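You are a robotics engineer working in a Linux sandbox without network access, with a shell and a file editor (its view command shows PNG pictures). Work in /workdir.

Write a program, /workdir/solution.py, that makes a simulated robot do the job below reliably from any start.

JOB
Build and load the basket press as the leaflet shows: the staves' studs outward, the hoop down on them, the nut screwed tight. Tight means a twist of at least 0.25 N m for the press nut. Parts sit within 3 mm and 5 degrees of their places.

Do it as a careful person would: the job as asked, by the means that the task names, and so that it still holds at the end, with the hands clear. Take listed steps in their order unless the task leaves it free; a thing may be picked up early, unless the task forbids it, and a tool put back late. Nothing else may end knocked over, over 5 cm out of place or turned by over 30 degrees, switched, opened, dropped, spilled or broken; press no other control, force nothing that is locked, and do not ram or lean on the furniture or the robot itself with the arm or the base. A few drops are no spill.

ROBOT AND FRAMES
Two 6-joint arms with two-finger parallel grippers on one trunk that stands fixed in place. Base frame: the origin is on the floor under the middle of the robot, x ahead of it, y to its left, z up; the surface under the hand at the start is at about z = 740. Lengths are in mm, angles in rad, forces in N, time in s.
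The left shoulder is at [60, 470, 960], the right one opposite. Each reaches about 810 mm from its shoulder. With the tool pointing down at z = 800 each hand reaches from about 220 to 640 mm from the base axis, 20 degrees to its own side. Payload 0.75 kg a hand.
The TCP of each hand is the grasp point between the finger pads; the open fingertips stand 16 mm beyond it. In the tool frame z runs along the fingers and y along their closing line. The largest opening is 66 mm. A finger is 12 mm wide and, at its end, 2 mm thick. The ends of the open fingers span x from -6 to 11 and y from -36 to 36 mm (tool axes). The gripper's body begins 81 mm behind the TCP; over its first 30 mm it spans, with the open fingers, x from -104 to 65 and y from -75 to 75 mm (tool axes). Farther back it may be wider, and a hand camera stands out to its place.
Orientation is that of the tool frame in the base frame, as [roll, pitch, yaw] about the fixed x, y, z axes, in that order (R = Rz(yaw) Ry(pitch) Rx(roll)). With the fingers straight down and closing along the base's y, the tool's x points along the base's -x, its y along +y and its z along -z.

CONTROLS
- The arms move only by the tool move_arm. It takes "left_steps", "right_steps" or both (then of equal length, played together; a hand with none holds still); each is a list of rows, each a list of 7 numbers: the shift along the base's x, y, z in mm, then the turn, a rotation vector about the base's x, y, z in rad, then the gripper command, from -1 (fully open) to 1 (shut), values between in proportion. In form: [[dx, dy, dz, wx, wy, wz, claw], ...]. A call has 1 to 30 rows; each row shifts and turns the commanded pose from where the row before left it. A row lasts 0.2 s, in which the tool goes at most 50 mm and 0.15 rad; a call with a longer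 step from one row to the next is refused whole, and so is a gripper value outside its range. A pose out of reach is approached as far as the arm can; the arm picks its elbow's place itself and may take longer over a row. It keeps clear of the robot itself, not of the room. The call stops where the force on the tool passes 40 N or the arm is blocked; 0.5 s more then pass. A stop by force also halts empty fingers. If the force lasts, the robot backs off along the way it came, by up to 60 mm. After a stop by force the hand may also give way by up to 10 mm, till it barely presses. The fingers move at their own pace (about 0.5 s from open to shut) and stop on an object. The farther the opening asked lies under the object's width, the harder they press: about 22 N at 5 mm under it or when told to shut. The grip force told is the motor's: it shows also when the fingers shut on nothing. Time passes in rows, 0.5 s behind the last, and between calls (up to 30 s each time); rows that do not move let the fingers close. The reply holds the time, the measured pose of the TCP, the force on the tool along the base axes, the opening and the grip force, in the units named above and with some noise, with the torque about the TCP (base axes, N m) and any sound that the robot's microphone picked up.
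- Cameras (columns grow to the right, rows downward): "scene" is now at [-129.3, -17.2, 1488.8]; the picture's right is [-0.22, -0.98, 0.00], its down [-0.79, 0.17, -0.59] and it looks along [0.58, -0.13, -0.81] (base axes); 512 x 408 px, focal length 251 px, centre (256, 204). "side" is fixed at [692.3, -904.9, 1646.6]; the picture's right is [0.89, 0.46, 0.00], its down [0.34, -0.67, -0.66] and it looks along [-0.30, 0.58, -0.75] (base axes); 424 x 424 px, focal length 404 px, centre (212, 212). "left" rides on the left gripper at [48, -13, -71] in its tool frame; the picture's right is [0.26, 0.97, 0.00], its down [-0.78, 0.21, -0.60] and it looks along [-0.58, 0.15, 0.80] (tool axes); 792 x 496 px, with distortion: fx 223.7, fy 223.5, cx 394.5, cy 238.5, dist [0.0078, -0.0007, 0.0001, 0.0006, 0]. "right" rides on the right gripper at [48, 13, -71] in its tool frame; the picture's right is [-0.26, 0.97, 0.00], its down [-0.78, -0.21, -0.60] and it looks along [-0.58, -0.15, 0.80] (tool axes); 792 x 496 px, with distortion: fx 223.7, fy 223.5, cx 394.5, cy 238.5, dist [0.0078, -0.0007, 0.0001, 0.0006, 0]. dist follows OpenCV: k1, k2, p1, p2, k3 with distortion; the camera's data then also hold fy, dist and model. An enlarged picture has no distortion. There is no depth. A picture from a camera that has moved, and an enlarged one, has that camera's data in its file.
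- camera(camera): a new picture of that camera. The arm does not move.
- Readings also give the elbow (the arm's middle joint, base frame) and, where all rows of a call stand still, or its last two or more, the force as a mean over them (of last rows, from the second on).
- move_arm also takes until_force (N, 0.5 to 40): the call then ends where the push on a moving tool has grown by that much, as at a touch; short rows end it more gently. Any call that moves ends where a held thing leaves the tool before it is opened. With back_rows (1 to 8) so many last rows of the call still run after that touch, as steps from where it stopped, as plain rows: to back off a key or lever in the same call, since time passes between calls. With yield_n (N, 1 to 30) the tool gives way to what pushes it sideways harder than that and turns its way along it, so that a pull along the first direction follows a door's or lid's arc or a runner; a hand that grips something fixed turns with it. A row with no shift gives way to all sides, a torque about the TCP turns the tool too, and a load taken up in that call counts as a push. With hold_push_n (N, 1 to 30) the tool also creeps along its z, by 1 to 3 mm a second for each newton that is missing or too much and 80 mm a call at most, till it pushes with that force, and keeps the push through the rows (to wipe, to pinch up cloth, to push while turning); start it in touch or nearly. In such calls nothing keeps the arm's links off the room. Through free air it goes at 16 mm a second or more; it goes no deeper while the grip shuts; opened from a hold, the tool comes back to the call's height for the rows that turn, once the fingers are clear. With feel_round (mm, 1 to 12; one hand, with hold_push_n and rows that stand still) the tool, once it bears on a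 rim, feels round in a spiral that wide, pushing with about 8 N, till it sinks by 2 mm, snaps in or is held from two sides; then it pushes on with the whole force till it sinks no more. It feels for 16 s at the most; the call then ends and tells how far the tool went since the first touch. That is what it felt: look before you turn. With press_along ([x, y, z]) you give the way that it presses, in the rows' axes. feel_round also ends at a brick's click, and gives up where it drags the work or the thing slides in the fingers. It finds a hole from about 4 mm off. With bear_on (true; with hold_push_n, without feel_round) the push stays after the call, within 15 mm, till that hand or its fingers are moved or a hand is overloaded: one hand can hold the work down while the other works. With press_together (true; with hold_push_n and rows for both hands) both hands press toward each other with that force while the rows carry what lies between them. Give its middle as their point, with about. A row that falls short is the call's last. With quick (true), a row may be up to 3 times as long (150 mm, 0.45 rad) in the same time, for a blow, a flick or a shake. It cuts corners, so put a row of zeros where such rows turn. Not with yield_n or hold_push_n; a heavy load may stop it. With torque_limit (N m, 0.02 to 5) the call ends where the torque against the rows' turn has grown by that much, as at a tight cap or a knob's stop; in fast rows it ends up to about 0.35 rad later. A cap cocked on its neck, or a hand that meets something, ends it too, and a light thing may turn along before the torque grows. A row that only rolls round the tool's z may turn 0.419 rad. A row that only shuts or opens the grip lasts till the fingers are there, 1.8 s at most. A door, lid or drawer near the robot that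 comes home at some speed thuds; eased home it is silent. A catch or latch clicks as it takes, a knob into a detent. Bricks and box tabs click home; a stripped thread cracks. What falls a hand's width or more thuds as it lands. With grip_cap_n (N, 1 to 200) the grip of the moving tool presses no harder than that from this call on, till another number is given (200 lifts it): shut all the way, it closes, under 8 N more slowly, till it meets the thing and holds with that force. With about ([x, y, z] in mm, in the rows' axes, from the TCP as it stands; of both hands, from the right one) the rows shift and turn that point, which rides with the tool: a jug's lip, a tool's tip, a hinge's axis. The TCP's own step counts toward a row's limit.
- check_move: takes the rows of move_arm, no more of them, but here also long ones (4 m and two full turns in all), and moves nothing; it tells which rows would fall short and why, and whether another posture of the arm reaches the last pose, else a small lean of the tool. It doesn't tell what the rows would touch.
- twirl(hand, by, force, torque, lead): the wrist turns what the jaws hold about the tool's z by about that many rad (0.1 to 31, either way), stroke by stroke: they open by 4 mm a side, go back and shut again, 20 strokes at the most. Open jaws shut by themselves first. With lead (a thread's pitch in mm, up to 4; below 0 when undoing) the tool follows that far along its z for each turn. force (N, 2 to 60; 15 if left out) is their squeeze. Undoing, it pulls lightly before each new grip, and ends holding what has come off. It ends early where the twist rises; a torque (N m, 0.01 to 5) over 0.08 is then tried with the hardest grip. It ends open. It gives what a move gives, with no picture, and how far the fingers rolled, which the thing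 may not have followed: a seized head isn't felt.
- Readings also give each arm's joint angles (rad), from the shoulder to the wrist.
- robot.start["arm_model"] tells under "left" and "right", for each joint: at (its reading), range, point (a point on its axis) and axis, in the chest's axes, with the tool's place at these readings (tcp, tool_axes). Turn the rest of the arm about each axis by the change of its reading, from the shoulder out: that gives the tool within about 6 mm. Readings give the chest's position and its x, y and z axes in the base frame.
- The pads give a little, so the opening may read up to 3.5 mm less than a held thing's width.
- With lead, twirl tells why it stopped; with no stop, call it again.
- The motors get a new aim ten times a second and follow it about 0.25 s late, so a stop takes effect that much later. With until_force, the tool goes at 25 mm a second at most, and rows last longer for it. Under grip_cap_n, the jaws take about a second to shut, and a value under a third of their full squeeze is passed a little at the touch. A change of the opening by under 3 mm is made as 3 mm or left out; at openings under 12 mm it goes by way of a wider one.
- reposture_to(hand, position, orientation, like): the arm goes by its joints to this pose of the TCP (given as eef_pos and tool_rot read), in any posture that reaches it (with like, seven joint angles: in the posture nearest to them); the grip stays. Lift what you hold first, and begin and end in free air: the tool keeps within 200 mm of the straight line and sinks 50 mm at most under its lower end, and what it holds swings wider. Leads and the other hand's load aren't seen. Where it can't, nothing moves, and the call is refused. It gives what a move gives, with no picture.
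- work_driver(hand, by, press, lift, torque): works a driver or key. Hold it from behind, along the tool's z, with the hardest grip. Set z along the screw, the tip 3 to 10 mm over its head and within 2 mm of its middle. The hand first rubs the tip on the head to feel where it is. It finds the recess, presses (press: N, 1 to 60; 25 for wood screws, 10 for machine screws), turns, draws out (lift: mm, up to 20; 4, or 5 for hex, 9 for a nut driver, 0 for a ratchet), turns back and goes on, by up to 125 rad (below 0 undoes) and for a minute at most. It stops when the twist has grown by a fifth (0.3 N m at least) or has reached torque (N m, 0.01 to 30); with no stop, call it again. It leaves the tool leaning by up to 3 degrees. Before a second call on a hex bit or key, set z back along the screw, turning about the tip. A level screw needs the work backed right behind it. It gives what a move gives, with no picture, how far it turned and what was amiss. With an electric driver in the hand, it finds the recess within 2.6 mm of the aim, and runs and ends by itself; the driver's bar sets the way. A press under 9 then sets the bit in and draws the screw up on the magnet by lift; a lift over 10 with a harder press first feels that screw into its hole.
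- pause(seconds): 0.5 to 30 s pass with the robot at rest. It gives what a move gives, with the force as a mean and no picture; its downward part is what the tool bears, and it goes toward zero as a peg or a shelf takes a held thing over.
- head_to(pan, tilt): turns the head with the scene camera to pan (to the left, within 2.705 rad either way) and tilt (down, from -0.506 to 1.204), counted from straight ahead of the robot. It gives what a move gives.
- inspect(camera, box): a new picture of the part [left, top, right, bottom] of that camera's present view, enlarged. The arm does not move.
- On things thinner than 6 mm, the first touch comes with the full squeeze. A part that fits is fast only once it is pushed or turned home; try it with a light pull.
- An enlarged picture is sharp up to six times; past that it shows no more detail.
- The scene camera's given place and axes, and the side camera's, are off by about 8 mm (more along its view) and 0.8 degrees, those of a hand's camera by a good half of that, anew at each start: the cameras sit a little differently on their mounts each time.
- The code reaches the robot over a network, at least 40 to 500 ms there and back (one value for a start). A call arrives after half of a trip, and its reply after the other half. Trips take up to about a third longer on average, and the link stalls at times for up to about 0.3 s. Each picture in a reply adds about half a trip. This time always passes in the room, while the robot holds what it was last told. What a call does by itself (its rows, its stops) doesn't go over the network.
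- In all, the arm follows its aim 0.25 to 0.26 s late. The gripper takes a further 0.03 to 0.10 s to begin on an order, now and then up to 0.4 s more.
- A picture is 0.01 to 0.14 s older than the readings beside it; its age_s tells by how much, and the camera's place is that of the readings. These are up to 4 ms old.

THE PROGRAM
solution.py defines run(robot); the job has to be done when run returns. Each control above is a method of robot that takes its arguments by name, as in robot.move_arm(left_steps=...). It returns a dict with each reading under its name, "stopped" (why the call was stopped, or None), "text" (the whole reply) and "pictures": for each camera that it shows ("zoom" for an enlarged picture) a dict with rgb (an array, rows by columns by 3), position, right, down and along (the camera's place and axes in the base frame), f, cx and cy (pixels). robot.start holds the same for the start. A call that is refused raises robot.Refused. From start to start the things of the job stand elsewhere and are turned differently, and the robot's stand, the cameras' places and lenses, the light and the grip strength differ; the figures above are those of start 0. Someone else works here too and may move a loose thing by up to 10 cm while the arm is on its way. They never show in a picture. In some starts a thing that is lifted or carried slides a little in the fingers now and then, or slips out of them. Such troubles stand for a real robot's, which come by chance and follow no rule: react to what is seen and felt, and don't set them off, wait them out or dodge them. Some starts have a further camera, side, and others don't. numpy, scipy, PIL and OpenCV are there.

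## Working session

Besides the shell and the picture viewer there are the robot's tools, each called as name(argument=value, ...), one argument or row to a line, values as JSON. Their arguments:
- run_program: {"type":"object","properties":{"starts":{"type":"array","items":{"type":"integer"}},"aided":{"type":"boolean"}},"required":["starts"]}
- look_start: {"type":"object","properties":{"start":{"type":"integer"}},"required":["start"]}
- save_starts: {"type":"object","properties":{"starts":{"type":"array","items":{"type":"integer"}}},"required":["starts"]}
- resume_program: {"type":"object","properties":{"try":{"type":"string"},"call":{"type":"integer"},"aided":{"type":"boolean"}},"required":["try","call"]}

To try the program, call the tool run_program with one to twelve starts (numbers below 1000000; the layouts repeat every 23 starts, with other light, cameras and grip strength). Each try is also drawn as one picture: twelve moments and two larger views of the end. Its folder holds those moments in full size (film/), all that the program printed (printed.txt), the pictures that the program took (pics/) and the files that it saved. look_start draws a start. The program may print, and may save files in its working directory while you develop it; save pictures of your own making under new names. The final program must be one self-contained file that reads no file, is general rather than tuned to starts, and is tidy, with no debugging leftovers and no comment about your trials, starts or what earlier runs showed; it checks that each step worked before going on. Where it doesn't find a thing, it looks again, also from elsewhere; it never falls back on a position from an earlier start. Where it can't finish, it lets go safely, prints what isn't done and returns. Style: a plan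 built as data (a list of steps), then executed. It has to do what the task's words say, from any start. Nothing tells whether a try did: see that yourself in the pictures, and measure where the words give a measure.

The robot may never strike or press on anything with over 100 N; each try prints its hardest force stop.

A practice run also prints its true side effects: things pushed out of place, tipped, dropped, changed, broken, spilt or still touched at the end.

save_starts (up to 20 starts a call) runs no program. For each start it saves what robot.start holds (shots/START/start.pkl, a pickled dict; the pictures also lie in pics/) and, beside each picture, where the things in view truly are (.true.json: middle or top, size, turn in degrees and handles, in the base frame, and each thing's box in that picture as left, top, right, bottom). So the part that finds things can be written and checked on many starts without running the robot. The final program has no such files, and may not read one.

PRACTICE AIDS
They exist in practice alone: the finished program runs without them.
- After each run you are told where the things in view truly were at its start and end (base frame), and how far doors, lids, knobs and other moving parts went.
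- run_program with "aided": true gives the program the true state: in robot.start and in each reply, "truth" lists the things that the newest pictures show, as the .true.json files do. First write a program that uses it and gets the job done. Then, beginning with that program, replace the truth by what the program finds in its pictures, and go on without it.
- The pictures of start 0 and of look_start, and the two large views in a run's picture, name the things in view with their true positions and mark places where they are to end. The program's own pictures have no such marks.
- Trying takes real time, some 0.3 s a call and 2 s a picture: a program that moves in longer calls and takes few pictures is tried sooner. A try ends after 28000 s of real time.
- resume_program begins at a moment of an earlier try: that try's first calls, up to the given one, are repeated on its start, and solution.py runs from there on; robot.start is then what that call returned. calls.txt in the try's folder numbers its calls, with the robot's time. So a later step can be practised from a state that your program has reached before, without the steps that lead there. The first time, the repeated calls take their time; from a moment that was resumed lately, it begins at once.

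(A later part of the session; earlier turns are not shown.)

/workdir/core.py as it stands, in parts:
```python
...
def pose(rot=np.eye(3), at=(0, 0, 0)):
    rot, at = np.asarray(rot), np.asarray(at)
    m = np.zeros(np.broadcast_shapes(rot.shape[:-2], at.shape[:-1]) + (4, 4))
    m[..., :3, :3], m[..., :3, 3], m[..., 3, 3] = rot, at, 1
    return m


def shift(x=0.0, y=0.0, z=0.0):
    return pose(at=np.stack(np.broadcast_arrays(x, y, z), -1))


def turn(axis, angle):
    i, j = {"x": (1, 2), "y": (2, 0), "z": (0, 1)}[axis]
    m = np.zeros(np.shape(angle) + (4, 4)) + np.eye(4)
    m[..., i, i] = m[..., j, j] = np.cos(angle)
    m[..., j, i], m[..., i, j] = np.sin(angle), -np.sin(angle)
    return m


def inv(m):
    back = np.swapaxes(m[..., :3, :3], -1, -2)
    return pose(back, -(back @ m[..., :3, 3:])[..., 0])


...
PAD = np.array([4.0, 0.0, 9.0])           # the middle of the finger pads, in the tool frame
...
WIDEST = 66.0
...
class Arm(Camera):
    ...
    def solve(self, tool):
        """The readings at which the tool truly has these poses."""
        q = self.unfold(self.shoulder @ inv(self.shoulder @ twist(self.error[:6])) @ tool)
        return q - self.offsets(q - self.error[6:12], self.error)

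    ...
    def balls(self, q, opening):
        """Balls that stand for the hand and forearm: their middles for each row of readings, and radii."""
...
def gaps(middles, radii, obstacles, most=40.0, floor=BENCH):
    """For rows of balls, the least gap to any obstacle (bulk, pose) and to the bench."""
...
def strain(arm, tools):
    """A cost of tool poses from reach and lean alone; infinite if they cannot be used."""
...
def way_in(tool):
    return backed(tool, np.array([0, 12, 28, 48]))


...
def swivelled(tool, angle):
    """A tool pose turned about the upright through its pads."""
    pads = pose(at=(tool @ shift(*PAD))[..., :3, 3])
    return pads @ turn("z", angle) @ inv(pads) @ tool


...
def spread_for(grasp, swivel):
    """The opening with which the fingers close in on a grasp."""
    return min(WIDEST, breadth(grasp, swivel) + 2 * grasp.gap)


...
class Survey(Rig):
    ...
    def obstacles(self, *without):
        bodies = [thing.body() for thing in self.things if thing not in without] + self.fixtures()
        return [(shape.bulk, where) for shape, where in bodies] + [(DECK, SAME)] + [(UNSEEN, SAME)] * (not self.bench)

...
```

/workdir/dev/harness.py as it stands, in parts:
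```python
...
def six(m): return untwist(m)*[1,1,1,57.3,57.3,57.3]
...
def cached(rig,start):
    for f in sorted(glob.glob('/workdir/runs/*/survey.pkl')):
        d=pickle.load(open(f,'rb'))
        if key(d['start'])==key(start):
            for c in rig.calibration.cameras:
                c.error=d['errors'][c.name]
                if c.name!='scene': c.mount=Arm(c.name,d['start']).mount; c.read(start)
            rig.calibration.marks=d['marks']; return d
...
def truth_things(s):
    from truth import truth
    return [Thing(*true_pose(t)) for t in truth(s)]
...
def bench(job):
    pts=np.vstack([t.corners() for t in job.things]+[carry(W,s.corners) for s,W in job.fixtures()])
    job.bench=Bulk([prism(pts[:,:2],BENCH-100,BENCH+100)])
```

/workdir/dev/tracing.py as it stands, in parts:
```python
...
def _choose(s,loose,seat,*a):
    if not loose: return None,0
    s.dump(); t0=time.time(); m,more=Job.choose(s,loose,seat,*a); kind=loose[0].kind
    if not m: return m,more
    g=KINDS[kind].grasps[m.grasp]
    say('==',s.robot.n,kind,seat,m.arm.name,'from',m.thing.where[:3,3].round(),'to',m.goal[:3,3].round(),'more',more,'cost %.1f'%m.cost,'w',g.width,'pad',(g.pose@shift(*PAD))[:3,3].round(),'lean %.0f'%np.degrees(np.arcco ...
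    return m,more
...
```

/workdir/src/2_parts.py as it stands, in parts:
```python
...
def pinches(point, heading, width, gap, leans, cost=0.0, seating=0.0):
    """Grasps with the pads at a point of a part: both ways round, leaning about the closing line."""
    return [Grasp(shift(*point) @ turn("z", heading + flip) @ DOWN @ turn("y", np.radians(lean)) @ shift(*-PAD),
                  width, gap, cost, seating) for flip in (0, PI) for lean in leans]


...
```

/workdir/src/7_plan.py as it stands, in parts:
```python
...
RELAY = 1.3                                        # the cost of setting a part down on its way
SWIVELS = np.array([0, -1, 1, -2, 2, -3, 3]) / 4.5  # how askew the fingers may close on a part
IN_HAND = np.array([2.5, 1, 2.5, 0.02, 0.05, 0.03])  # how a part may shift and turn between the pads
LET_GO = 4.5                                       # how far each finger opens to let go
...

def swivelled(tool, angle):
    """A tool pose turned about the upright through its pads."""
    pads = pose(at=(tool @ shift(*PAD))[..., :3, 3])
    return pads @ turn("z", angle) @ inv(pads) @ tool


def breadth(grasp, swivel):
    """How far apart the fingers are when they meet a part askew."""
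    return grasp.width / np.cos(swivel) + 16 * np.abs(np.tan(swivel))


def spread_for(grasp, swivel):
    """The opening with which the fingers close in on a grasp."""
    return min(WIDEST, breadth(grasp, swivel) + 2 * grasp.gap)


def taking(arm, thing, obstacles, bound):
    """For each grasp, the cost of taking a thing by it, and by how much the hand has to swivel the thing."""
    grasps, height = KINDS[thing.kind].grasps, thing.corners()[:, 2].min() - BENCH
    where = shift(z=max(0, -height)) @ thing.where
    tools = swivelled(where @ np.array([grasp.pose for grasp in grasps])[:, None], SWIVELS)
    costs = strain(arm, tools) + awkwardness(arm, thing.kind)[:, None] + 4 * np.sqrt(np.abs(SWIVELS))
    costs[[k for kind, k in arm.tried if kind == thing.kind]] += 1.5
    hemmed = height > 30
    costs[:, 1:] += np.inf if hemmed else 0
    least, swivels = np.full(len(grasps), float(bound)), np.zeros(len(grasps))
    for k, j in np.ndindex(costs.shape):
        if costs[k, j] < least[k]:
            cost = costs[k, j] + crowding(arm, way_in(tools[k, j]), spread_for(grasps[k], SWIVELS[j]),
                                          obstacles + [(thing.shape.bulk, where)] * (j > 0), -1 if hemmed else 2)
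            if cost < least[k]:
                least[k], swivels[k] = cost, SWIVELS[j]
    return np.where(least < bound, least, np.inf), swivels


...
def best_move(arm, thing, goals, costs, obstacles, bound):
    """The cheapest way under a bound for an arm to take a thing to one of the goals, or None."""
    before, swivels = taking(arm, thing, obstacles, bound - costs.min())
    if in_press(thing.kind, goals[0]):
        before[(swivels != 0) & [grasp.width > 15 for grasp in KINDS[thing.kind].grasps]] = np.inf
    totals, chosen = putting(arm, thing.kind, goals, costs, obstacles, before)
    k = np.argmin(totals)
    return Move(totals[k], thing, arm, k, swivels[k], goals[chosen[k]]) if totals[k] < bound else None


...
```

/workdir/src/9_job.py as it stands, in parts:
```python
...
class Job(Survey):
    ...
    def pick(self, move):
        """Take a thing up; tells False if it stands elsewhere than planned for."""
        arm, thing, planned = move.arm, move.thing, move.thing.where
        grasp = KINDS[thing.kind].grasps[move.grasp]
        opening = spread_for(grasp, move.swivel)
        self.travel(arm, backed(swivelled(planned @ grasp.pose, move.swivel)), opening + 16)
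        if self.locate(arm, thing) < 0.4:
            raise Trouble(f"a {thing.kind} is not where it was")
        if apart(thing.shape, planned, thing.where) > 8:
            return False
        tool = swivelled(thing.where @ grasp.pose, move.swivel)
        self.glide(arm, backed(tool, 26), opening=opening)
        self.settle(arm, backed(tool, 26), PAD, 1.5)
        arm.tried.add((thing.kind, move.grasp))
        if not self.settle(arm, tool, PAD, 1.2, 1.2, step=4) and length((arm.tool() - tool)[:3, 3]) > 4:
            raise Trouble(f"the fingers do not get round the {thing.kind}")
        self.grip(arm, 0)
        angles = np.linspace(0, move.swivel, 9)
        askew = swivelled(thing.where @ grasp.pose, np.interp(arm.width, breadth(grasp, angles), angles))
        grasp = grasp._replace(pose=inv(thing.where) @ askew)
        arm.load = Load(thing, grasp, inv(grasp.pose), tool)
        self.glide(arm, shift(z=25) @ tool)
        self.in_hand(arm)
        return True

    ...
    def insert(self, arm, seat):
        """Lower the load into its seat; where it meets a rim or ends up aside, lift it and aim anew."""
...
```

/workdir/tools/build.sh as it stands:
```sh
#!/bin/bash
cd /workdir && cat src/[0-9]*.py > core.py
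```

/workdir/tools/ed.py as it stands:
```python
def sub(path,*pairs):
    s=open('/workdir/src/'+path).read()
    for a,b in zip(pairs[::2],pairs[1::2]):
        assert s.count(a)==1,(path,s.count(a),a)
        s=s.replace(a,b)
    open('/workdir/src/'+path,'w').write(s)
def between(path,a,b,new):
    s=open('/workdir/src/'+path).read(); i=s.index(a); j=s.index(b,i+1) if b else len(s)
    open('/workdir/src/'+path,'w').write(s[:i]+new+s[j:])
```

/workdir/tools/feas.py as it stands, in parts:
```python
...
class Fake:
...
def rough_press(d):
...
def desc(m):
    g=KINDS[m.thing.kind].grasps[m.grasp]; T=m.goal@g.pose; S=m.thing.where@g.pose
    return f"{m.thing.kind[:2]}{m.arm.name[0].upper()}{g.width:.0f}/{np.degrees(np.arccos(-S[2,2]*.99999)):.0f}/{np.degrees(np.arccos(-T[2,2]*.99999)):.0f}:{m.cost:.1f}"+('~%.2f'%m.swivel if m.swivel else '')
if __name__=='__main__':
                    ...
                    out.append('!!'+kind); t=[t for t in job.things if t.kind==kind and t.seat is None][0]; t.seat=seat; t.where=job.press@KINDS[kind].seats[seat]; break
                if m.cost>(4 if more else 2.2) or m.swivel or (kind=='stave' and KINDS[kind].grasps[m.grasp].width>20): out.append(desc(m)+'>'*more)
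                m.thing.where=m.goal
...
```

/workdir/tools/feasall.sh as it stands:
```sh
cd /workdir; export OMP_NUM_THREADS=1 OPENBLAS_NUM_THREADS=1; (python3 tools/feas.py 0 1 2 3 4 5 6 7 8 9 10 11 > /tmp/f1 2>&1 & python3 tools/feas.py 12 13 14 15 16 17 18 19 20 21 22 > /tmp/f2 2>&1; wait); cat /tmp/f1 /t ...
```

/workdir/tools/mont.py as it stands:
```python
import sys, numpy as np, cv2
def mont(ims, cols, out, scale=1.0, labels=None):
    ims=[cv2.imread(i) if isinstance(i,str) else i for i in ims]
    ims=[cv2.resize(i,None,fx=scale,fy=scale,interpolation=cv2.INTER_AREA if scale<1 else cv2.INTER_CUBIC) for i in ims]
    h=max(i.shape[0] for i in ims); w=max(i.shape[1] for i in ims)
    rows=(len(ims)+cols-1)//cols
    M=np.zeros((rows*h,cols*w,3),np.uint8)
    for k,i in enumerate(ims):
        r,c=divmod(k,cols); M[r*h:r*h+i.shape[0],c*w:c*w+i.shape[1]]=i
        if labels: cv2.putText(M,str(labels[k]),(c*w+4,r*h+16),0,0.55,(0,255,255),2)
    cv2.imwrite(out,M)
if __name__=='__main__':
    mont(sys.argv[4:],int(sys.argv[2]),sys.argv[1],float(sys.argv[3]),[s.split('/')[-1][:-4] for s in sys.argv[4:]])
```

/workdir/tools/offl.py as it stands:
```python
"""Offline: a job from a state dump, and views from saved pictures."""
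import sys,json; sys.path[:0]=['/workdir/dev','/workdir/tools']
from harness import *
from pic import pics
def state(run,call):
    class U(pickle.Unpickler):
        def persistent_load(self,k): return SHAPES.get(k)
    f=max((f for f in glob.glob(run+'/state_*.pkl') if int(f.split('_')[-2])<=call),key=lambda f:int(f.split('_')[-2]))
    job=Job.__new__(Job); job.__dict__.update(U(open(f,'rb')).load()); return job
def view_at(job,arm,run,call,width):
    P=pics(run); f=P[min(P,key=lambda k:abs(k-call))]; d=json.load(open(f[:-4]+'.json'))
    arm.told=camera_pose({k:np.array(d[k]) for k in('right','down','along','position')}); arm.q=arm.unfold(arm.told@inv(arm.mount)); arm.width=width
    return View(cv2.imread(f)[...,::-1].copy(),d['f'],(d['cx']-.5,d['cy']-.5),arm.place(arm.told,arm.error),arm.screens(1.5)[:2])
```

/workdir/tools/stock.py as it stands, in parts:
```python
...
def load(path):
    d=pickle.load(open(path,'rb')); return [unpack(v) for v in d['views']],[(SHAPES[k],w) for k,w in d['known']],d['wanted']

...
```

View /workdir/runs/027_start83/stock4.jpg

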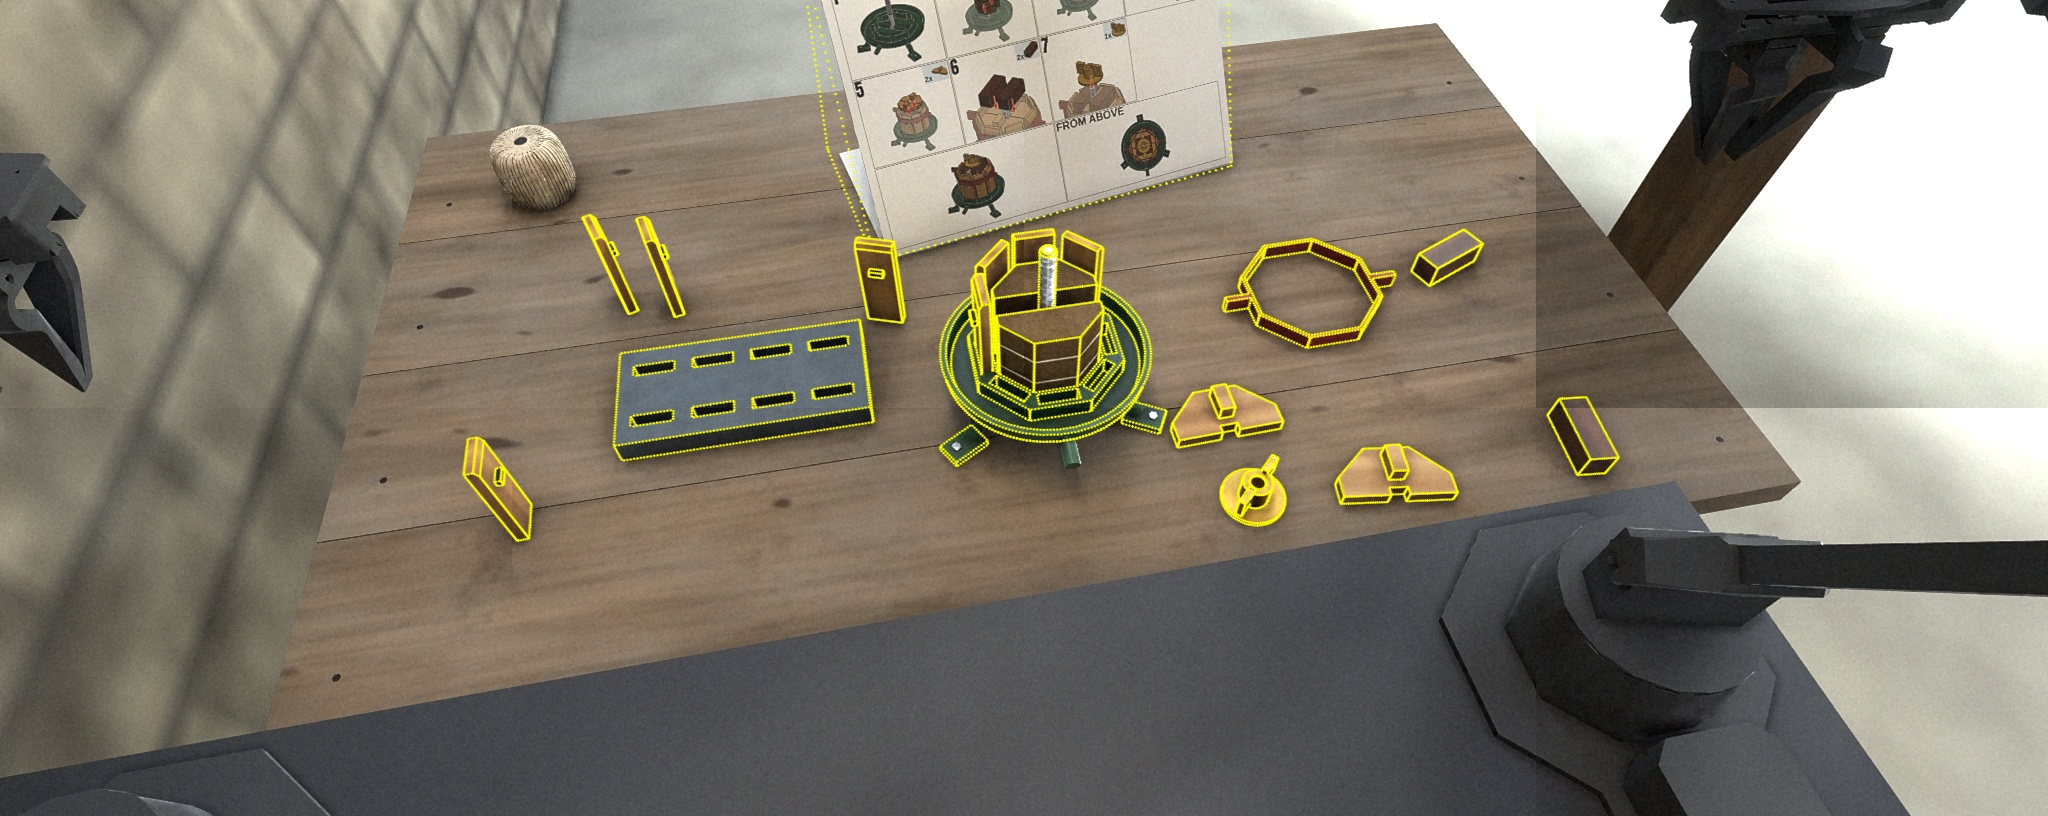

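```bash
cd /workdir; python3 - <<'E'
import json,glob,numpy as np
for s in range(23):
    T={}
    for f in glob.glob(f'shots/{s}/pics/*.true.json'):
        d=json.load(open(f))
        if s==0 and not T: print(str(d)[:500])
        for t in (d if isinstance(d,list) else d.get('things',d)):
            T[t['name']]=t
    if s==0: print(list(T))
    others=[n for n in T if not any(k in n for k in('stave','parcel','hoop','board','block','nut','press','rack'))]
    print(s,[(n,T[n].get('middle') or T[n].get('top'),T[n].get('size')) for n in others])
E
```

```text
{'time_s': 0.0, 'things': [{'name': 'oak stave', 'centre': [308.0, 195.0, 792.0], 'size': [36.0, 15.0, 104.0], 'yaw': -113.0, 'tilt': 0, 'foot_top_z': [740.0, 844.0], 'box': [253, 111, 263, 140]}, {'name': 'oak stave', 'centre': [306.0, 292.0, 792.0], 'size': [36.0, 15.0, 104.0], 'yaw': 86.0, 'tilt': 0, 'foot_top_z': [740.0, 844.0], 'box': [262, 95, 271, 125]}, {'name': 'oak stave', 'centre': [524.0, -269.0, 792.0], 'size': [36.0, 15.0, 104.0], 'yaw': 156.0, 'tilt': 0, 'foot_top_z': [740.0, 844.
['oak stave', 'iron hoop', 'pomace parcel', 'half board', 'press block', 'press nut']
0 []
1 []
2 []
3 []
4 []
5 []
6 []
7 []
8 []
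9 []
10 []
11 []
12 []
13 []
14 []
15 []
16 []
17 []
18 []
19 []
20 []
21 []
22 []
```

```bash
cd /workdir; python3 tools/mont.py /tmp/m.jpg 6 0.62 $(for s in $(seq 0 22); do ls shots/$s/pics/*scene.png; done)
```

```text
(no output)
```

View /tmp/m.jpg

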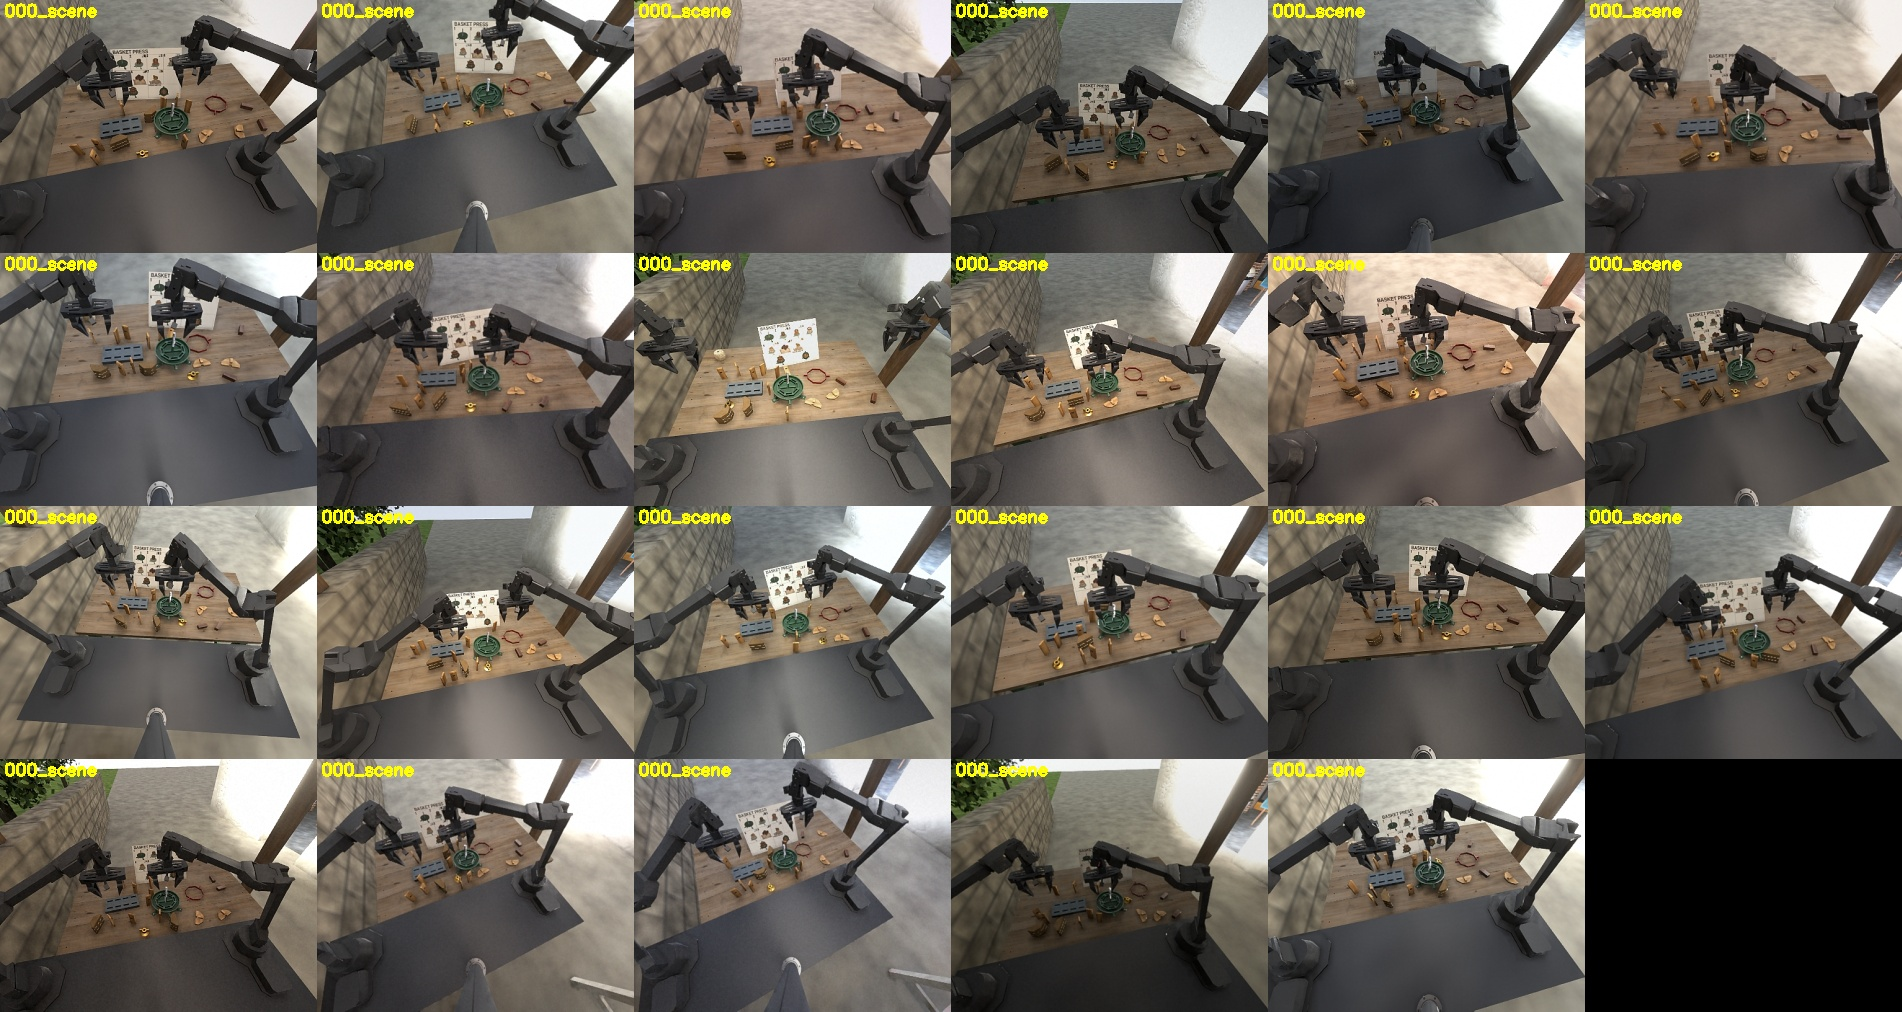

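```bash
cd /workdir; export OMP_NUM_THREADS=1 OPENBLAS_NUM_THREADS=1; python3 tools/smoke.py runs/026_start81 99 | tail -3; time bash tools/feasall.sh
```

```text
Trouble: the nut has seized above the blocks
The press is built and the nut is tight.
688 calls 91s
0 [ 384. -198.] 423 40s paR36/30/30:3.0
1 [ 368. -200.] 410 36s paR36/15/15:2.8 stR10/45/45:2.4
2 [ 413. -262.] 410 29s paR36/30/30:2.2 stL10/60/60:5.2>
3 [ 462. -240.] 463 29s F:stR10/15/15:2.5 stL10/45/45:4.8> stL10/60/60:5.0>
4 [ 381. -129.] 468 33s F:stR10/0/0:2.1 F:stR10/15/15:2.2 paL36/45/45:2.5 paR36/15/15:3.8 stL10/52/52:3.1
5 [432. -51.] 560 31s paL36/15/15:2.9 stL10/45/45:4.1> stL10/45/45:4.4>
6 [ 436. -154.] 491 41s stR10/30/30:4.5~-0.44 stL36/30/30:5.3> stR36/12/12:10.7>> stR36/48/42:7.6>
7 [ 439. -103.] 527 52s F:stR10/30/30:2.9 F:stR10/15/15:2.2 paL36/30/30:2.2 stR10/45/45:2.5
8 [427. -50.] 558 37s F:stL10/30/30:3.1 F:stR36/36/36:14.0~0.44 stR36/12/78:8.9>
9 [ 456. -144.] 512 41s F:stR10/30/30:2.4 paL36/45/45:3.0 stR36/30/30:5.2>
10 [ 437. -153.] 492 41s F:stR10/15/15:2.5 F:stR10/60/60:4.7
11 [ 434. -155.] 489 35s paR36/30/30:2.3 stR10/45/45:2.2 stR10/30/30:5.2~-0.44 stL36/45/45:5.9>
12 [484. -42.] 602 32s stL36/60/60:10.6~0.67>
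13 [ 421. -210.] 445 33s 
14 [ 438. -150.] 495 39s !!parcel
15 [ 463. -208.] 481 32s F:stR10/30/30:2.6 paR36/45/45:4.0> stR36/60/60:7.6>
16 [ 479. -150.] 527 38s stL10/52/52:3.1
17 [ 439. -242.] 443 31s F:stR10/0/0:2.5 F:nuR26/15/15:3.4 stL36/15/15:5.3>
18 [ 442. -176.] 482 31s F:stR10/15/15:2.7 F:stR10/45/45:3.5 stR10/45/45:3.0 stL36/45/45:5.7>
19 [ 436. -198.] 464 45s F:stR10/15/15:2.2 paR36/45/45:4.3
20 [ 427. -242.] 432 33s F:stR10/0/0:2.4 paR36/15/15:2.8
21 [ 425. -152.] 484 38s F:stR10/30/30:3.0 stL36/15/15:5.3>
22 [ 426. -162.] 479 44s paR36/30/30:2.3 stR10/45/45:2.4 stL36/30/30:5.6>
real	7m27.454s
user	13m44.065s
sys	0m4.288s
```

```bash
cd /workdir; export OMP_NUM_THREADS=1; cat > /tmp/a.py <<'E'
import sys; sys.path[:0]=['/workdir/tools']
from feas import *
s=14
d=pickle.load(open(f'/workdir/shots/{s}/start.pkl','rb')); job=Job(Fake(d))
if not cached(job,d):
    c=rough_press(d); P=shift(c[0],c[1],BENCH); job.calibration.marks={'press':P,'rack':P@shift(50,280)@turn('z',PI/2)}
job.things=truth_things(s); bench(job)
for t in job.things: print(t.kind,six(t.where).round())
for t in job.things:
    if t.kind=='parcel':
        for a in job.arms:
            g=KINDS['parcel'].grasps
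            tools=swivelled(t.where@np.array([x.pose for x in g])[:,None],SWIVELS)
            st=strain(a,tools)
            print(a.name,np.isfinite(st).sum(0))
            for k,j in np.argwhere(np.isfinite(st)):
                m,r=a.balls(a.solve(way_in(tools[k,j])),spread_for(g[k],SWIVELS[j]))
                go=gaps(m,r,job.obstacles(t),12.,floor=0).min(); gs=gaps(m,r,[(t.shape.bulk,t.where)],12.,floor=0).min()
                if go>0 and not np.isfinite(st[:,0]).any(): print('   ',k,(g[k].pose@shift(*PAD))[:3,3].round(),'lean %.0f'%np.degrees(np.arccos(-tools[k,j][2,2]*.9999)),'sw %.2f st %.1f others %.1f self %.1f'%(SWIVELS[j],st[k,j],go,gs),'open %.0f'%spread_for(g[k],SWIVELS[j]))
E
python3 /tmp/a.py | head -90
```

```text
board [ 274. -437.  740.   -0.   -0.  -98.]
board [ 369. -308.  740.    0.    0.  -89.]
hoop [ 501. -445.  740.    0.    0.  -89.]
stave [ 245. -108.  740.   -0.   -0. -102.]
stave [ 313. -130.  740.    0.    0.  174.]
stave [ 375.  325.  740.   -0.   -0. -178.]
stave [383. 234. 740.   0.   0. 108.]
stave [ 527. -277.  740.    0.    0.  -44.]
stave [556.  -4. 740.   0.   0.  70.]
stave [ 615.  199.  740.   -0.   -0. -168.]
stave [ 628.  249.  740.   -0.   -0. -159.]
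parcel [319. 126. 740.  -0.  -0. -96.]
parcel [645.  81. 740.   0.   0.  72.]
block [ 277. -621.  740.   -0.   -0.  -96.]
block [ 515. -602.  740.   -0.   -0. -158.]
nut [ 277. -308.  740.    0.    0.  132.]
right [42 17 52 28 50 42 38]
left [108 115  92 126  66 132  26]
right [0 0 0 0 0 0 0]
left [ 0  0  0  0  0  0 36]
    13 [-15.   0.  71.] lean 45 sw 0.67 st 1.1 others 10.1 self -1.5 open 66
    35 [-15.   0.  76.] lean 45 sw 0.67 st 1.0 others 12.0 self -0.5 open 66
    79 [ 0.  0. 76.] lean 45 sw 0.67 st 1.0 others 3.6 self -0.5 open 66
```

```bash
cd /workdir; export OMP_NUM_THREADS=1; cat >> /tmp/a.py <<'E'
print('----')
t=[t for t in job.things if t.kind=='parcel'][1]; a=job.left; R=[]
for x,y,z,lean,sw,roll in product((-30,-22,-15,0,15,22,30),(-6,-3,0),(71,76),range(-60,61,5),np.arange(2,9)*.1,(0,)):
    for g in pinches((x,y,z),0,36.4,5,[lean]):
        T=swivelled(t.where@g.pose,sw); st=strain(a,T)
        if np.isfinite(st):
            m,r=a.balls(a.solve(way_in(T)),66)
            R.append((gaps(m,r,[(t.shape.bulk,t.where)],12.,floor=0).min(),gaps(m,r,job.obstacles(t),12.,floor=0).min(),st,x,y,z,lean,sw))
R=np.array(R); np.set_printoptions(suppress=True,linewidth=150)
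for x in (-30,-22,-15,0,15,22,30):
    r=R[(R[:,3]==x)&(R[:,1]>2)]; print(r[np.argsort(-r[:,0])[:3]].round(1))
E
python3 /tmp/a.py | sed -n '/----/,$p'; grep -n -A14 '^== .* parcel .*645\|^== .* parcel .*swivel [-0].[1-9]' runs/027_start83/log.txt | cut -c1-170 | head -50
```

```text
----
[[  1.8  12.    1.1 -30.   -6.   76.  -50.    0.7]
 [  1.    6.9   1.2 -30.    0.   76.  -50.    0.6]
 [  0.8  12.    1.1 -30.   -3.   76.  -40.    0.8]]
[[  3.5  12.    1.2 -22.   -6.   76.  -45.    0.7]
 [  1.8   6.4   1.  -22.   -6.   76.  -50.    0.7]
 [  1.    6.3   1.2 -22.    0.   76.  -50.    0.6]]
[[  3.5  12.    1.1 -15.   -6.   76.  -45.    0.7]
 [  1.8   6.3   1.  -15.   -6.   76.  -50.    0.7]
 [  1.8   4.2   1.2 -15.   -3.   76.  -50.    0.6]]
[[  1.8   4.6   1.    0.   -6.   76.  -45.    0.7]
 [  1.   12.    1.    0.   -6.   76.  -40.    0.8]
 [  0.8  12.    0.9   0.   -3.   76.  -40.    0.8]]
[[  0.8   2.2   1.   15.    0.   76.  -40.    0.7]
 [ -1.1   3.1   0.7  15.    0.   71.  -40.    0.8]
 [ -1.1   5.4   0.7  15.    0.   76.  -40.    0.8]]
[[ -0.9   5.3   1.   22.    0.   71.  -35.    0.8]
 [ -0.9   8.9   1.   22.    0.   76.  -35.    0.8]
 [ -5.7   2.7   0.9  22.   -6.   76.  -40.    0.8]]
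[[ -0.9   2.8   0.9  30.    0.   76.  -35.    0.8]]
43:== 121 parcel 0 left from [649.  81. 740.] to [360.  60. 740.] more 1 cost 8.4 w 36.4 pad [ 0.  0. 71.] lean 45 swivel 0.67 0.5s
44-   124 locate 0.54/232 [-0.  -1.6 -0.4  0.2  0.3  1. ]
45-      settle False 5 [ -4.9  10.8 -10.4  -1.4  -0.9   0.8]
46-      grip 133 w 44.1 F [4.8 0.8 9.9]
47-   135 in_hand 0.12/208 [ 0.2  0.5 -0.2  1.  -0.8  0.7] | 0.30/77 [-2.9 -0.3  1.9  0.1 -1.6  1.9] | 0.31/77 [-3.2 -0.3 -2.9 -0.4  0.6  2.3] | 0.29/83 [ 0.7 -0.6 -8.6 -
48-   137 in_hand 0.25/204 [-0.1  0.9  1.9 -0.3  0.1 -1.6] | 0.36/82 [-0.8 -1.   2.2 -0.3 -4.   3.1] | 0.35/82 [ 1.8 -0.9 -3.6 -0.4 -3.4  2.8] | 0.29/75 [ 0.  -1.5 -5.9 -
49-PRINT Trouble: the parcel is not seen well in the fingers
50-    at watch < set_down < carry_out < fill < attempt
51-STOCK 2 9 views missing [] odd parcel[641.  64. 740.]~parcel[-17.  -1.  -0.  -0.  -0.  30.] 18s
52:== 184 parcel 0 left from [641.  64. 740.] to [ 406. -150.  790.] more 0 cost 5.0 w 36.4 pad [15.  0. 76.] lean 45 swivel 0.22 0.6s
53-   186 locate 0.59/235 [-0.9 -1.5  0.1  0.3  0.4  1.7]
54-      grip 190 w 39.5 F [ 8.1 -3.2  0.2]
55-   192 in_hand 0.53/245 [ 0.5  0.5  0.3  7.  -0.4  7. ]
56-   194 gauge 0.51/246 [ 1.4  0.  -1.6  6.3 -0.1  5.6] | 0.26/124 [ 0.8 -1.6  5.  -1.7  5.3  0.2] | 0.12/110 [-3.  -2.  -0.   0.1 -1.8  1.2] | 0.13/116 [-2.1 -1.2  1.7 
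57-      off [ 3.6 17.1 31.   0.7 -0.2  1.4] held [ 2.4  2.8 -0.3  0.5  0.1 -8.4] w 39.5 F [-0.5  0.7 -0.1]
58-   200 gauge 0.41/251 [ 2.8 -1.4 -4.3  3.9 -0.5  3. ] | 0.40/144 [ 0.4  0.2 -1.4  0.2  4.6  1.2] | 0.37/134 [-0.6 -0.7  1.   0.2  3.9 -0.4] | 0.34/133 [ 2.3 -0.6 -1.4 
59-      off [ 3.4  1.7 17.1  0.2  0.7  3.5] held [ 7.1  3.4  0.7  0.7  0.3 -4.9] w 39.5 F [-4.9  9.5  7.9]
60-   202 gauge 0.43/248 [-0.9 -1.9 -0.4  4.   0.9  2.3] | 0.44/142 [-0.6 -0.4 -4.   1.8  4.   5.8] | 0.23/75 [-3.4 -1.4  1.4  0.4 -1.  -0.6] | 0.18/91 [-0.6 -0.9 -3.1 -0
61-      off [ 5.6  2.  21.6  0.9 -0.7  4.1] held [ 8.2  4.1  1.5  1.2 -0.8 -4.4] w 39.5 F [ 2.1 -3.1 -3.8]
62-PRINT Trouble: the parcel has shifted too far in the fingers
63-    at holding < insert < carry_out < fill < attempt
64-STOCK 3 9 views missing [] odd parcel[641.  64. 740.]~parcel[-18.  -1.   0.  -0.   0.  32.] 16s
65:== 261 parcel 0 left from [641.  64. 740.] to [360.  60. 740.] more 1 cost 6.0 w 36.4 pad [15.  0. 71.] lean 45 swivel 0.22 0.5s
66-   264 locate 0.57/234 [ 0.6 -1.3 -0.3  0.4  0.6  1.3]
67-      grip 267 w 38.8 F [-6.3  4.   1.2]
68-   269 in_hand 0.52/245 [ 1.  -0.3 -0.4  5.2 -0.4  6.3]
69-   271 in_hand 0.53/244 [-0.2 -0.6  0.1  5.1 -0.1  6.1]
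70-   278 locate 0.62/236 [ 1.5 -0.8 -0.3  0.3  0.2 -0.7]
71-== 278 parcel 0 right from [361.  60. 740.] to [ 406. -150.  790.] more 0 cost 1.5 w 36.4 pad [-15.   0.  71.] lean 30 swivel 0.00 0.3s
72-   283 locate 0.60/242 [-0.3  3.3  0.3 -0.2 -0.1 -0.4]
73-      grip 286 w 36.5 F [-1.3 -2.3  2.9]
74-   288 in_hand 0.56/229 [ 0.4 -0.5 -0.2 -0.6  0.   0.2]
75-   290 gauge 0.56/223 [ 0.2  0.1  0.1 -0.5  0.1  0.2] | 0.68/388 [ 0.2  0.  -0.3 -0.1 -0.   0.1]
76-      off [-2.  17.2 33.  -0.1  0.4 -0.1] held [-0.8  0.8 -0.2  0.5  0.2  0.1] w 36.5 F [ 0.1  0.  -1.3]
77-   297 gauge 0.58/228 [ 0.  -0.2 -0.2 -0.7  0.1 -0.1] | 0.70/488 [-0.  -0.   0.1 -0.  -0.   0. ]
78-      off [ 1.1 -0.3  9.1 -0.1 -0.1  0.7] held [-1.1  0.6 -0.   0.5  0.3  0.5] w 36.5 F [ 0.6  0.9 -1.5]
79-   299 gauge 0.54/204 [-0.2 -0.4  0.3 -0.9  0.  -0. ] | 0.69/489 [ 0.  -0.3  0.1  0.  -0.1  0. ]
```

```bash
cd /workdir; cat > /tmp/e.py <<'E'
import sys; sys.path.insert(0,'/workdir/tools')
from ed import *
sub('7_plan.py',
'''SWIVELS = np.array([0, -1, 1, -2, 2, -3, 3]) / 4.5  # how askew the fingers may close on a part
''','''SWIVELS = np.array([(0, 0), *product(np.array([-1, 1, -2, 2, -3, 3]) / 4.5, (0, -4, 4))])  # how askew and aside
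''',
'''def swivelled(tool, angle):
    """A tool pose turned about the upright through its pads."""
    pads = pose(at=(tool @ shift(*PAD))[..., :3, 3])
    return pads @ turn("z", angle) @ inv(pads) @ tool
''','''def swivelled(tool, angle, aside=0.0):
    """A tool pose turned about the upright through its pads, and shifted along its closing line."""
    pads = pose(at=(tool @ shift(*PAD))[..., :3, 3])
    return pads @ turn("z", angle) @ inv(pads) @ tool @ shift(y=aside)
''',
'''def breadth(grasp, swivel):''','def breadth(grasp, angle):',
'grasp.width / np.cos(swivel) + 16 * np.abs(np.tan(swivel))','grasp.width / np.cos(angle) + 16 * np.abs(np.tan(angle))',
'min(WIDEST, breadth(grasp, swivel) + 2 * grasp.gap)','min(WIDEST, breadth(grasp, swivel[0]) + 2 * grasp.gap + 16 * abs(swivel[0]))',
'[:, None], SWIVELS)','[:, None], *SWIVELS.T)',
'4 * np.sqrt(np.abs(SWIVELS))','np.sqrt(np.abs(SWIVELS)) @ (4, 0.05)',
'float(bound)), np.zeros(len(grasps))','float(bound)), np.zeros((len(grasps), 2))',
'-1 if hemmed else 2)','-1 if hemmed else 2 - (j > 0))',
'before[(swivels != 0) &','before[swivels.any(1) &')
sub('9_job.py','planned @ grasp.pose, move.swivel)','planned @ grasp.pose, *move.swivel)','thing.where @ grasp.pose, move.swivel)','thing.where @ grasp.pose, *move.swivel)','np.linspace(0, move.swivel, 9)','np.linspace(0, move.swivel[0], 9)')
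E
python3 /tmp/e.py && bash tools/build.sh; sed -i "s/'~%.2f'%m.swivel if m.swivel else ''/'~%.2f,%d'%tuple(m.swivel) if m.swivel[0] else ''/; s/or m.swivel or/or m.swivel[0] or/" tools/feas.py; sed -i "s/'swivel %.2f'%m.swivel/'swivel %.2f %d'%tuple(m.swivel)/" dev/tracing.py; export OMP_NUM_THREADS=1; (python3 tools/feas.py 14 12 & SEED=5 python3 tools/feas.py 14 8; wait); (SEED=9 python3 tools/feas.py 14 6 & python3 tools/smoke.py runs/026_start81 99 | tail -2; wait)
```

```text
14 [ 438. -150.] 495 68s F:stR10/30/30:2.8 paL36/45/45:9.7~0.67,4>
14 [ 438. -150.] 495 69s paL36/45/45:9.5~0.67,4>
8 [427. -50.] 558 53s F:stL10/30/30:3.3 paL36/15/15:2.6 stR36/36/36:15.1~0.67,0>> stR36/36/54:7.6>
12 [484. -42.] 602 59s stL36/60/60:10.6~0.67,0>
14 [ 438. -150.] 495 70s F:stR10/30/30:2.7 paL36/45/45:9.6~0.67,4>
The press is built and the nut is tight.
842 calls 145s
6 [ 436. -154.] 491 80s F:stR10/30/30:2.5 paR36/15/15:2.3 stR10/30/30:4.4~-0.44,0 stL36/30/30:5.2> stR36/24/24:13.0~0.22,0>> stR36/48/42:7.5>
```

```bash
cd /workdir; export OMP_NUM_THREADS=1; python3 -m cProfile -s cumtime tools/feas.py 9 | head -32 | cut -c1-130
```

```text
9 [ 456. -144.] 512 88s F:stR10/30/30:2.4 paL36/45/45:3.0 stR10/30/30:5.1~0.67,0
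         67678672 function calls (67613018 primitive calls) in 90.830 seconds

   Ordered by: cumulative time

   ncalls  tottime  percall  cumtime  percall filename:lineno(function)
    512/1    0.005    0.000   90.832   90.832 {built-in method builtins.exec}
        1    0.004    0.004   90.832   90.832 feas.py:1(<module>)
      216    0.735    0.003   70.886    0.328 core.py:1161(taking)
    52018    0.405    0.000   66.853    0.001 core.py:1121(crowding)
       21    0.003    0.000   52.987    2.523 core.py:1434(choose)
      160    0.013    0.000   42.491    0.266 core.py:1204(best_move)
    37360    9.492    0.000   38.896    0.001 core.py:1032(gaps)
110773/61415    0.031    0.000   34.919    0.001 {built-in method builtins.min}
       14    0.000    0.000   34.903    2.493 core.py:1453(shut_off)
       42    0.000    0.000   34.902    0.831 core.py:1455(<genexpr>)
    80668    1.155    0.000   20.642    0.000 core.py:815(solve)
    52018    0.962    0.000   17.657    0.000 core.py:833(balls)
  2751491   14.284    0.000   14.284    0.000 {method 'reduce' of 'numpy.ufunc' objects}
      198    0.246    0.001   13.022    0.066 core.py:1184(putting)
    52018    0.510    0.000   12.184    0.000 core.py:806(links)
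    80676    4.143    0.000   11.146    0.000 core.py:788(unfold)
       38    0.102    0.003   10.489    0.276 core.py:1214(resting_places)
   863233    0.372    0.000    9.734    0.000 {method 'max' of 'numpy.ndarray' objects}
     7245    0.337    0.000    9.613    0.001 core.py:1104(strain)
   132686    0.658    0.000    9.539    0.000 core.py:801(offsets)
   864555    0.228    0.000    9.364    0.000 _methods.py:41(_amax)
   132690    1.981    0.000    8.881    0.000 core.py:679(burden)
  1109872    6.635    0.000    8.391    0.000 core.py:43(carry)
    28980    0.016    0.000    8.127    0.000 core.py:1106(<genexpr>)
    52020    0.911    0.000    7.067    0.000 core.py:781(chain)
   168424    2.038    0.000    5.548    0.000 core.py:112(distance)
```

```bash
cd /workdir; cat > /tmp/e.py <<'E'
import sys; sys.path.insert(0,'/workdir/tools')
from ed import *
sub('7_plan.py',
'''    for k, j in np.ndindex(costs.shape):
        if costs[k, j] < least[k]:
''','''    for k, j in zip(*np.unravel_index(np.argsort(costs, axis=None), costs.shape)):
        if costs[k, j] < min(least[k], least.min() + 0.8 if j else bound):
''')
E
python3 /tmp/e.py && bash tools/build.sh; export OMP_NUM_THREADS=1; (python3 tools/feas.py 14 12 9 & python3 tools/feas.py 6 8 11; wait);  python3 tools/smoke.py runs/026_start81 99 | tail -2
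```

```text
Traceback (most recent call last):
  File "/workdir/tools/feas.py", line 30, in <module>
    if t.kind!="parcel" and job.shut_off(t):
                            ~~~~~~~~~~~~^^^
  File "/workdir/core.py", line 1455, in shut_off
    now, later = (min(taking(arm, thing, obstacles, 20)[0].min() for arm in self.arms)
    ^^^^^^^^^^
  File "/workdir/core.py", line 1455, in <genexpr>
    now, later = (min(taking(arm, thing, obstacles, 20)[0].min() for arm in self.arms)
                  ~~~^^^^^^^^^^^^^^^^^^^^^^^^^^^^^^^^^^^^^^^^^^^^^^^^^^^^^^^^^^^^^^^^^
  File "/workdir/core.py", line 1455, in <genexpr>
    now, later = (min(taking(arm, thing, obstacles, 20)[0].min() for arm in self.arms)
                      ~~~~~~^^^^^^^^^^^^^^^^^^^^^^^^^^^
  File "/workdir/core.py", line 1174, in taking
    obstacles + [(thing.shape.bulk, where)] * (j > 0), -1 if hemmed else 2 - (j > 0))
                ~~~~~~~~~~~~~~~~~~~~~~~~~~~~^~~~~~~~~
TypeError: can't multiply sequence by non-int of type 'numpy.bool'
Traceback (most recent call last):
  File "/workdir/tools/feas.py", line 30, in <module>
    if t.kind!="parcel" and job.shut_off(t):
                            ~~~~~~~~~~~~^^^
  File "/workdir/core.py", line 1455, in shut_off
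    now, later = (min(taking(arm, thing, obstacles, 20)[0].min() for arm in self.arms)
    ^^^^^^^^^^
  File "/workdir/core.py", line 1455, in <genexpr>
    now, later = (min(taking(arm, thing, obstacles, 20)[0].min() for arm in self.arms)
                  ~~~^^^^^^^^^^^^^^^^^^^^^^^^^^^^^^^^^^^^^^^^^^^^^^^^^^^^^^^^^^^^^^^^^
  File "/workdir/core.py", line 1455, in <genexpr>
    now, later = (min(taking(arm, thing, obstacles, 20)[0].min() for arm in self.arms)
                      ~~~~~~^^^^^^^^^^^^^^^^^^^^^^^^^^^
  File "/workdir/core.py", line 1174, in taking
    obstacles + [(thing.shape.bulk, where)] * (j > 0), -1 if hemmed else 2 - (j > 0))
                ~~~~~~~~~~~~~~~~~~~~~~~~~~~~^~~~~~~~~
TypeError: can't multiply sequence by non-int of type 'numpy.bool'
Traceback (most recent call last):
  File "/workdir/tools/smoke.py", line 42, in <module>
    core.run(None,job); print(job.robot.n,'calls %.0fs'%(time.time()-t0))
    ~~~~~~~~^^^^^^^^^^
  File "/workdir/core.py", line 1753, in run
    if not job.attempt(action, arguments):
           ~~~~~~~~~~~^^^^^^^^^^^^^^^^^^^
  File "/workdir/core.py", line 1715, in attempt
    getattr(self, action)(*arguments)
    ~~~~~~~~~~~~~~~~~~~~~^^^^^^^^^^^^
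  File "/workdir/core.py", line 1638, in fetch
    move, _ = self.choose([thing] if self.shut_off(thing) else [], 0, (1, 2))
                                     ~~~~~~~~~~~~~^^^^^^^
  File "/workdir/core.py", line 1455, in shut_off
    now, later = (min(taking(arm, thing, obstacles, 20)[0].min() for arm in self.arms)
    ^^^^^^^^^^
  File "/workdir/core.py", line 1455, in <genexpr>
    now, later = (min(taking(arm, thing, obstacles, 20)[0].min() for arm in self.arms)
                  ~~~^^^^^^^^^^^^^^^^^^^^^^^^^^^^^^^^^^^^^^^^^^^^^^^^^^^^^^^^^^^^^^^^^
  File "/workdir/core.py", line 1455, in <genexpr>
    now, later = (min(taking(arm, thing, obstacles, 20)[0].min() for arm in self.arms)
                      ~~~~~~^^^^^^^^^^^^^^^^^^^^^^^^^^^
  File "/workdir/core.py", line 1174, in taking
    obstacles + [(thing.shape.bulk, where)] * (j > 0), -1 if hemmed else 2 - (j > 0))
                ~~~~~~~~~~~~~~~~~~~~~~~~~~~~^~~~~~~~~
TypeError: can't multiply sequence by non-int of type 'numpy.bool'
```

```bash
cd /workdir; cat > /tmp/e.py <<'E'
import sys; sys.path.insert(0,'/workdir/tools')
from ed import *
sub('7_plan.py','''obstacles + [(thing.shape.bulk, where)] * (j > 0), -1 if hemmed else 2 - (j > 0))''','''*(with_it if j else (obstacles, -1 if hemmed else 2)))''',
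'''    hemmed = height > 30
''','''    hemmed, with_it = height > 30, (obstacles + [(thing.shape.bulk, where)], 1)
''')
E
python3 /tmp/e.py && bash tools/build.sh; export OMP_NUM_THREADS=1; (python3 tools/feas.py 14 12 9 2>&1 | tail -3 & python3 tools/feas.py 6 8 11 2>&1 | tail -3; wait);  python3 tools/smoke.py runs/026_start81 99 2>&1| tail -2
```

```text
14 [ 438. -150.] 495 26s paL36/45/45:9.5~0.67,4>
12 [484. -42.] 602 28s stL36/60/60:10.6~0.67,0>
9 [ 456. -144.] 512 31s F:stR10/30/30:2.4 paL36/45/45:3.0 stR36/30/30:5.2>
6 [ 436. -154.] 491 31s stR10/30/30:4.3~-0.44,0 stL36/30/30:5.3> stR36/12/12:10.7>> stR36/48/42:7.6>
8 [427. -50.] 558 32s F:stL10/30/30:3.1 stR36/36/36:14.9~0.67,0>> stR36/12/78:8.9>
11 [ 434. -155.] 489 34s paR36/30/30:2.3 stR10/45/45:2.2 stR10/30/30:4.9~-0.44,0 stL36/45/45:5.9>
The press is built and the nut is tight.
842 calls 86s
```

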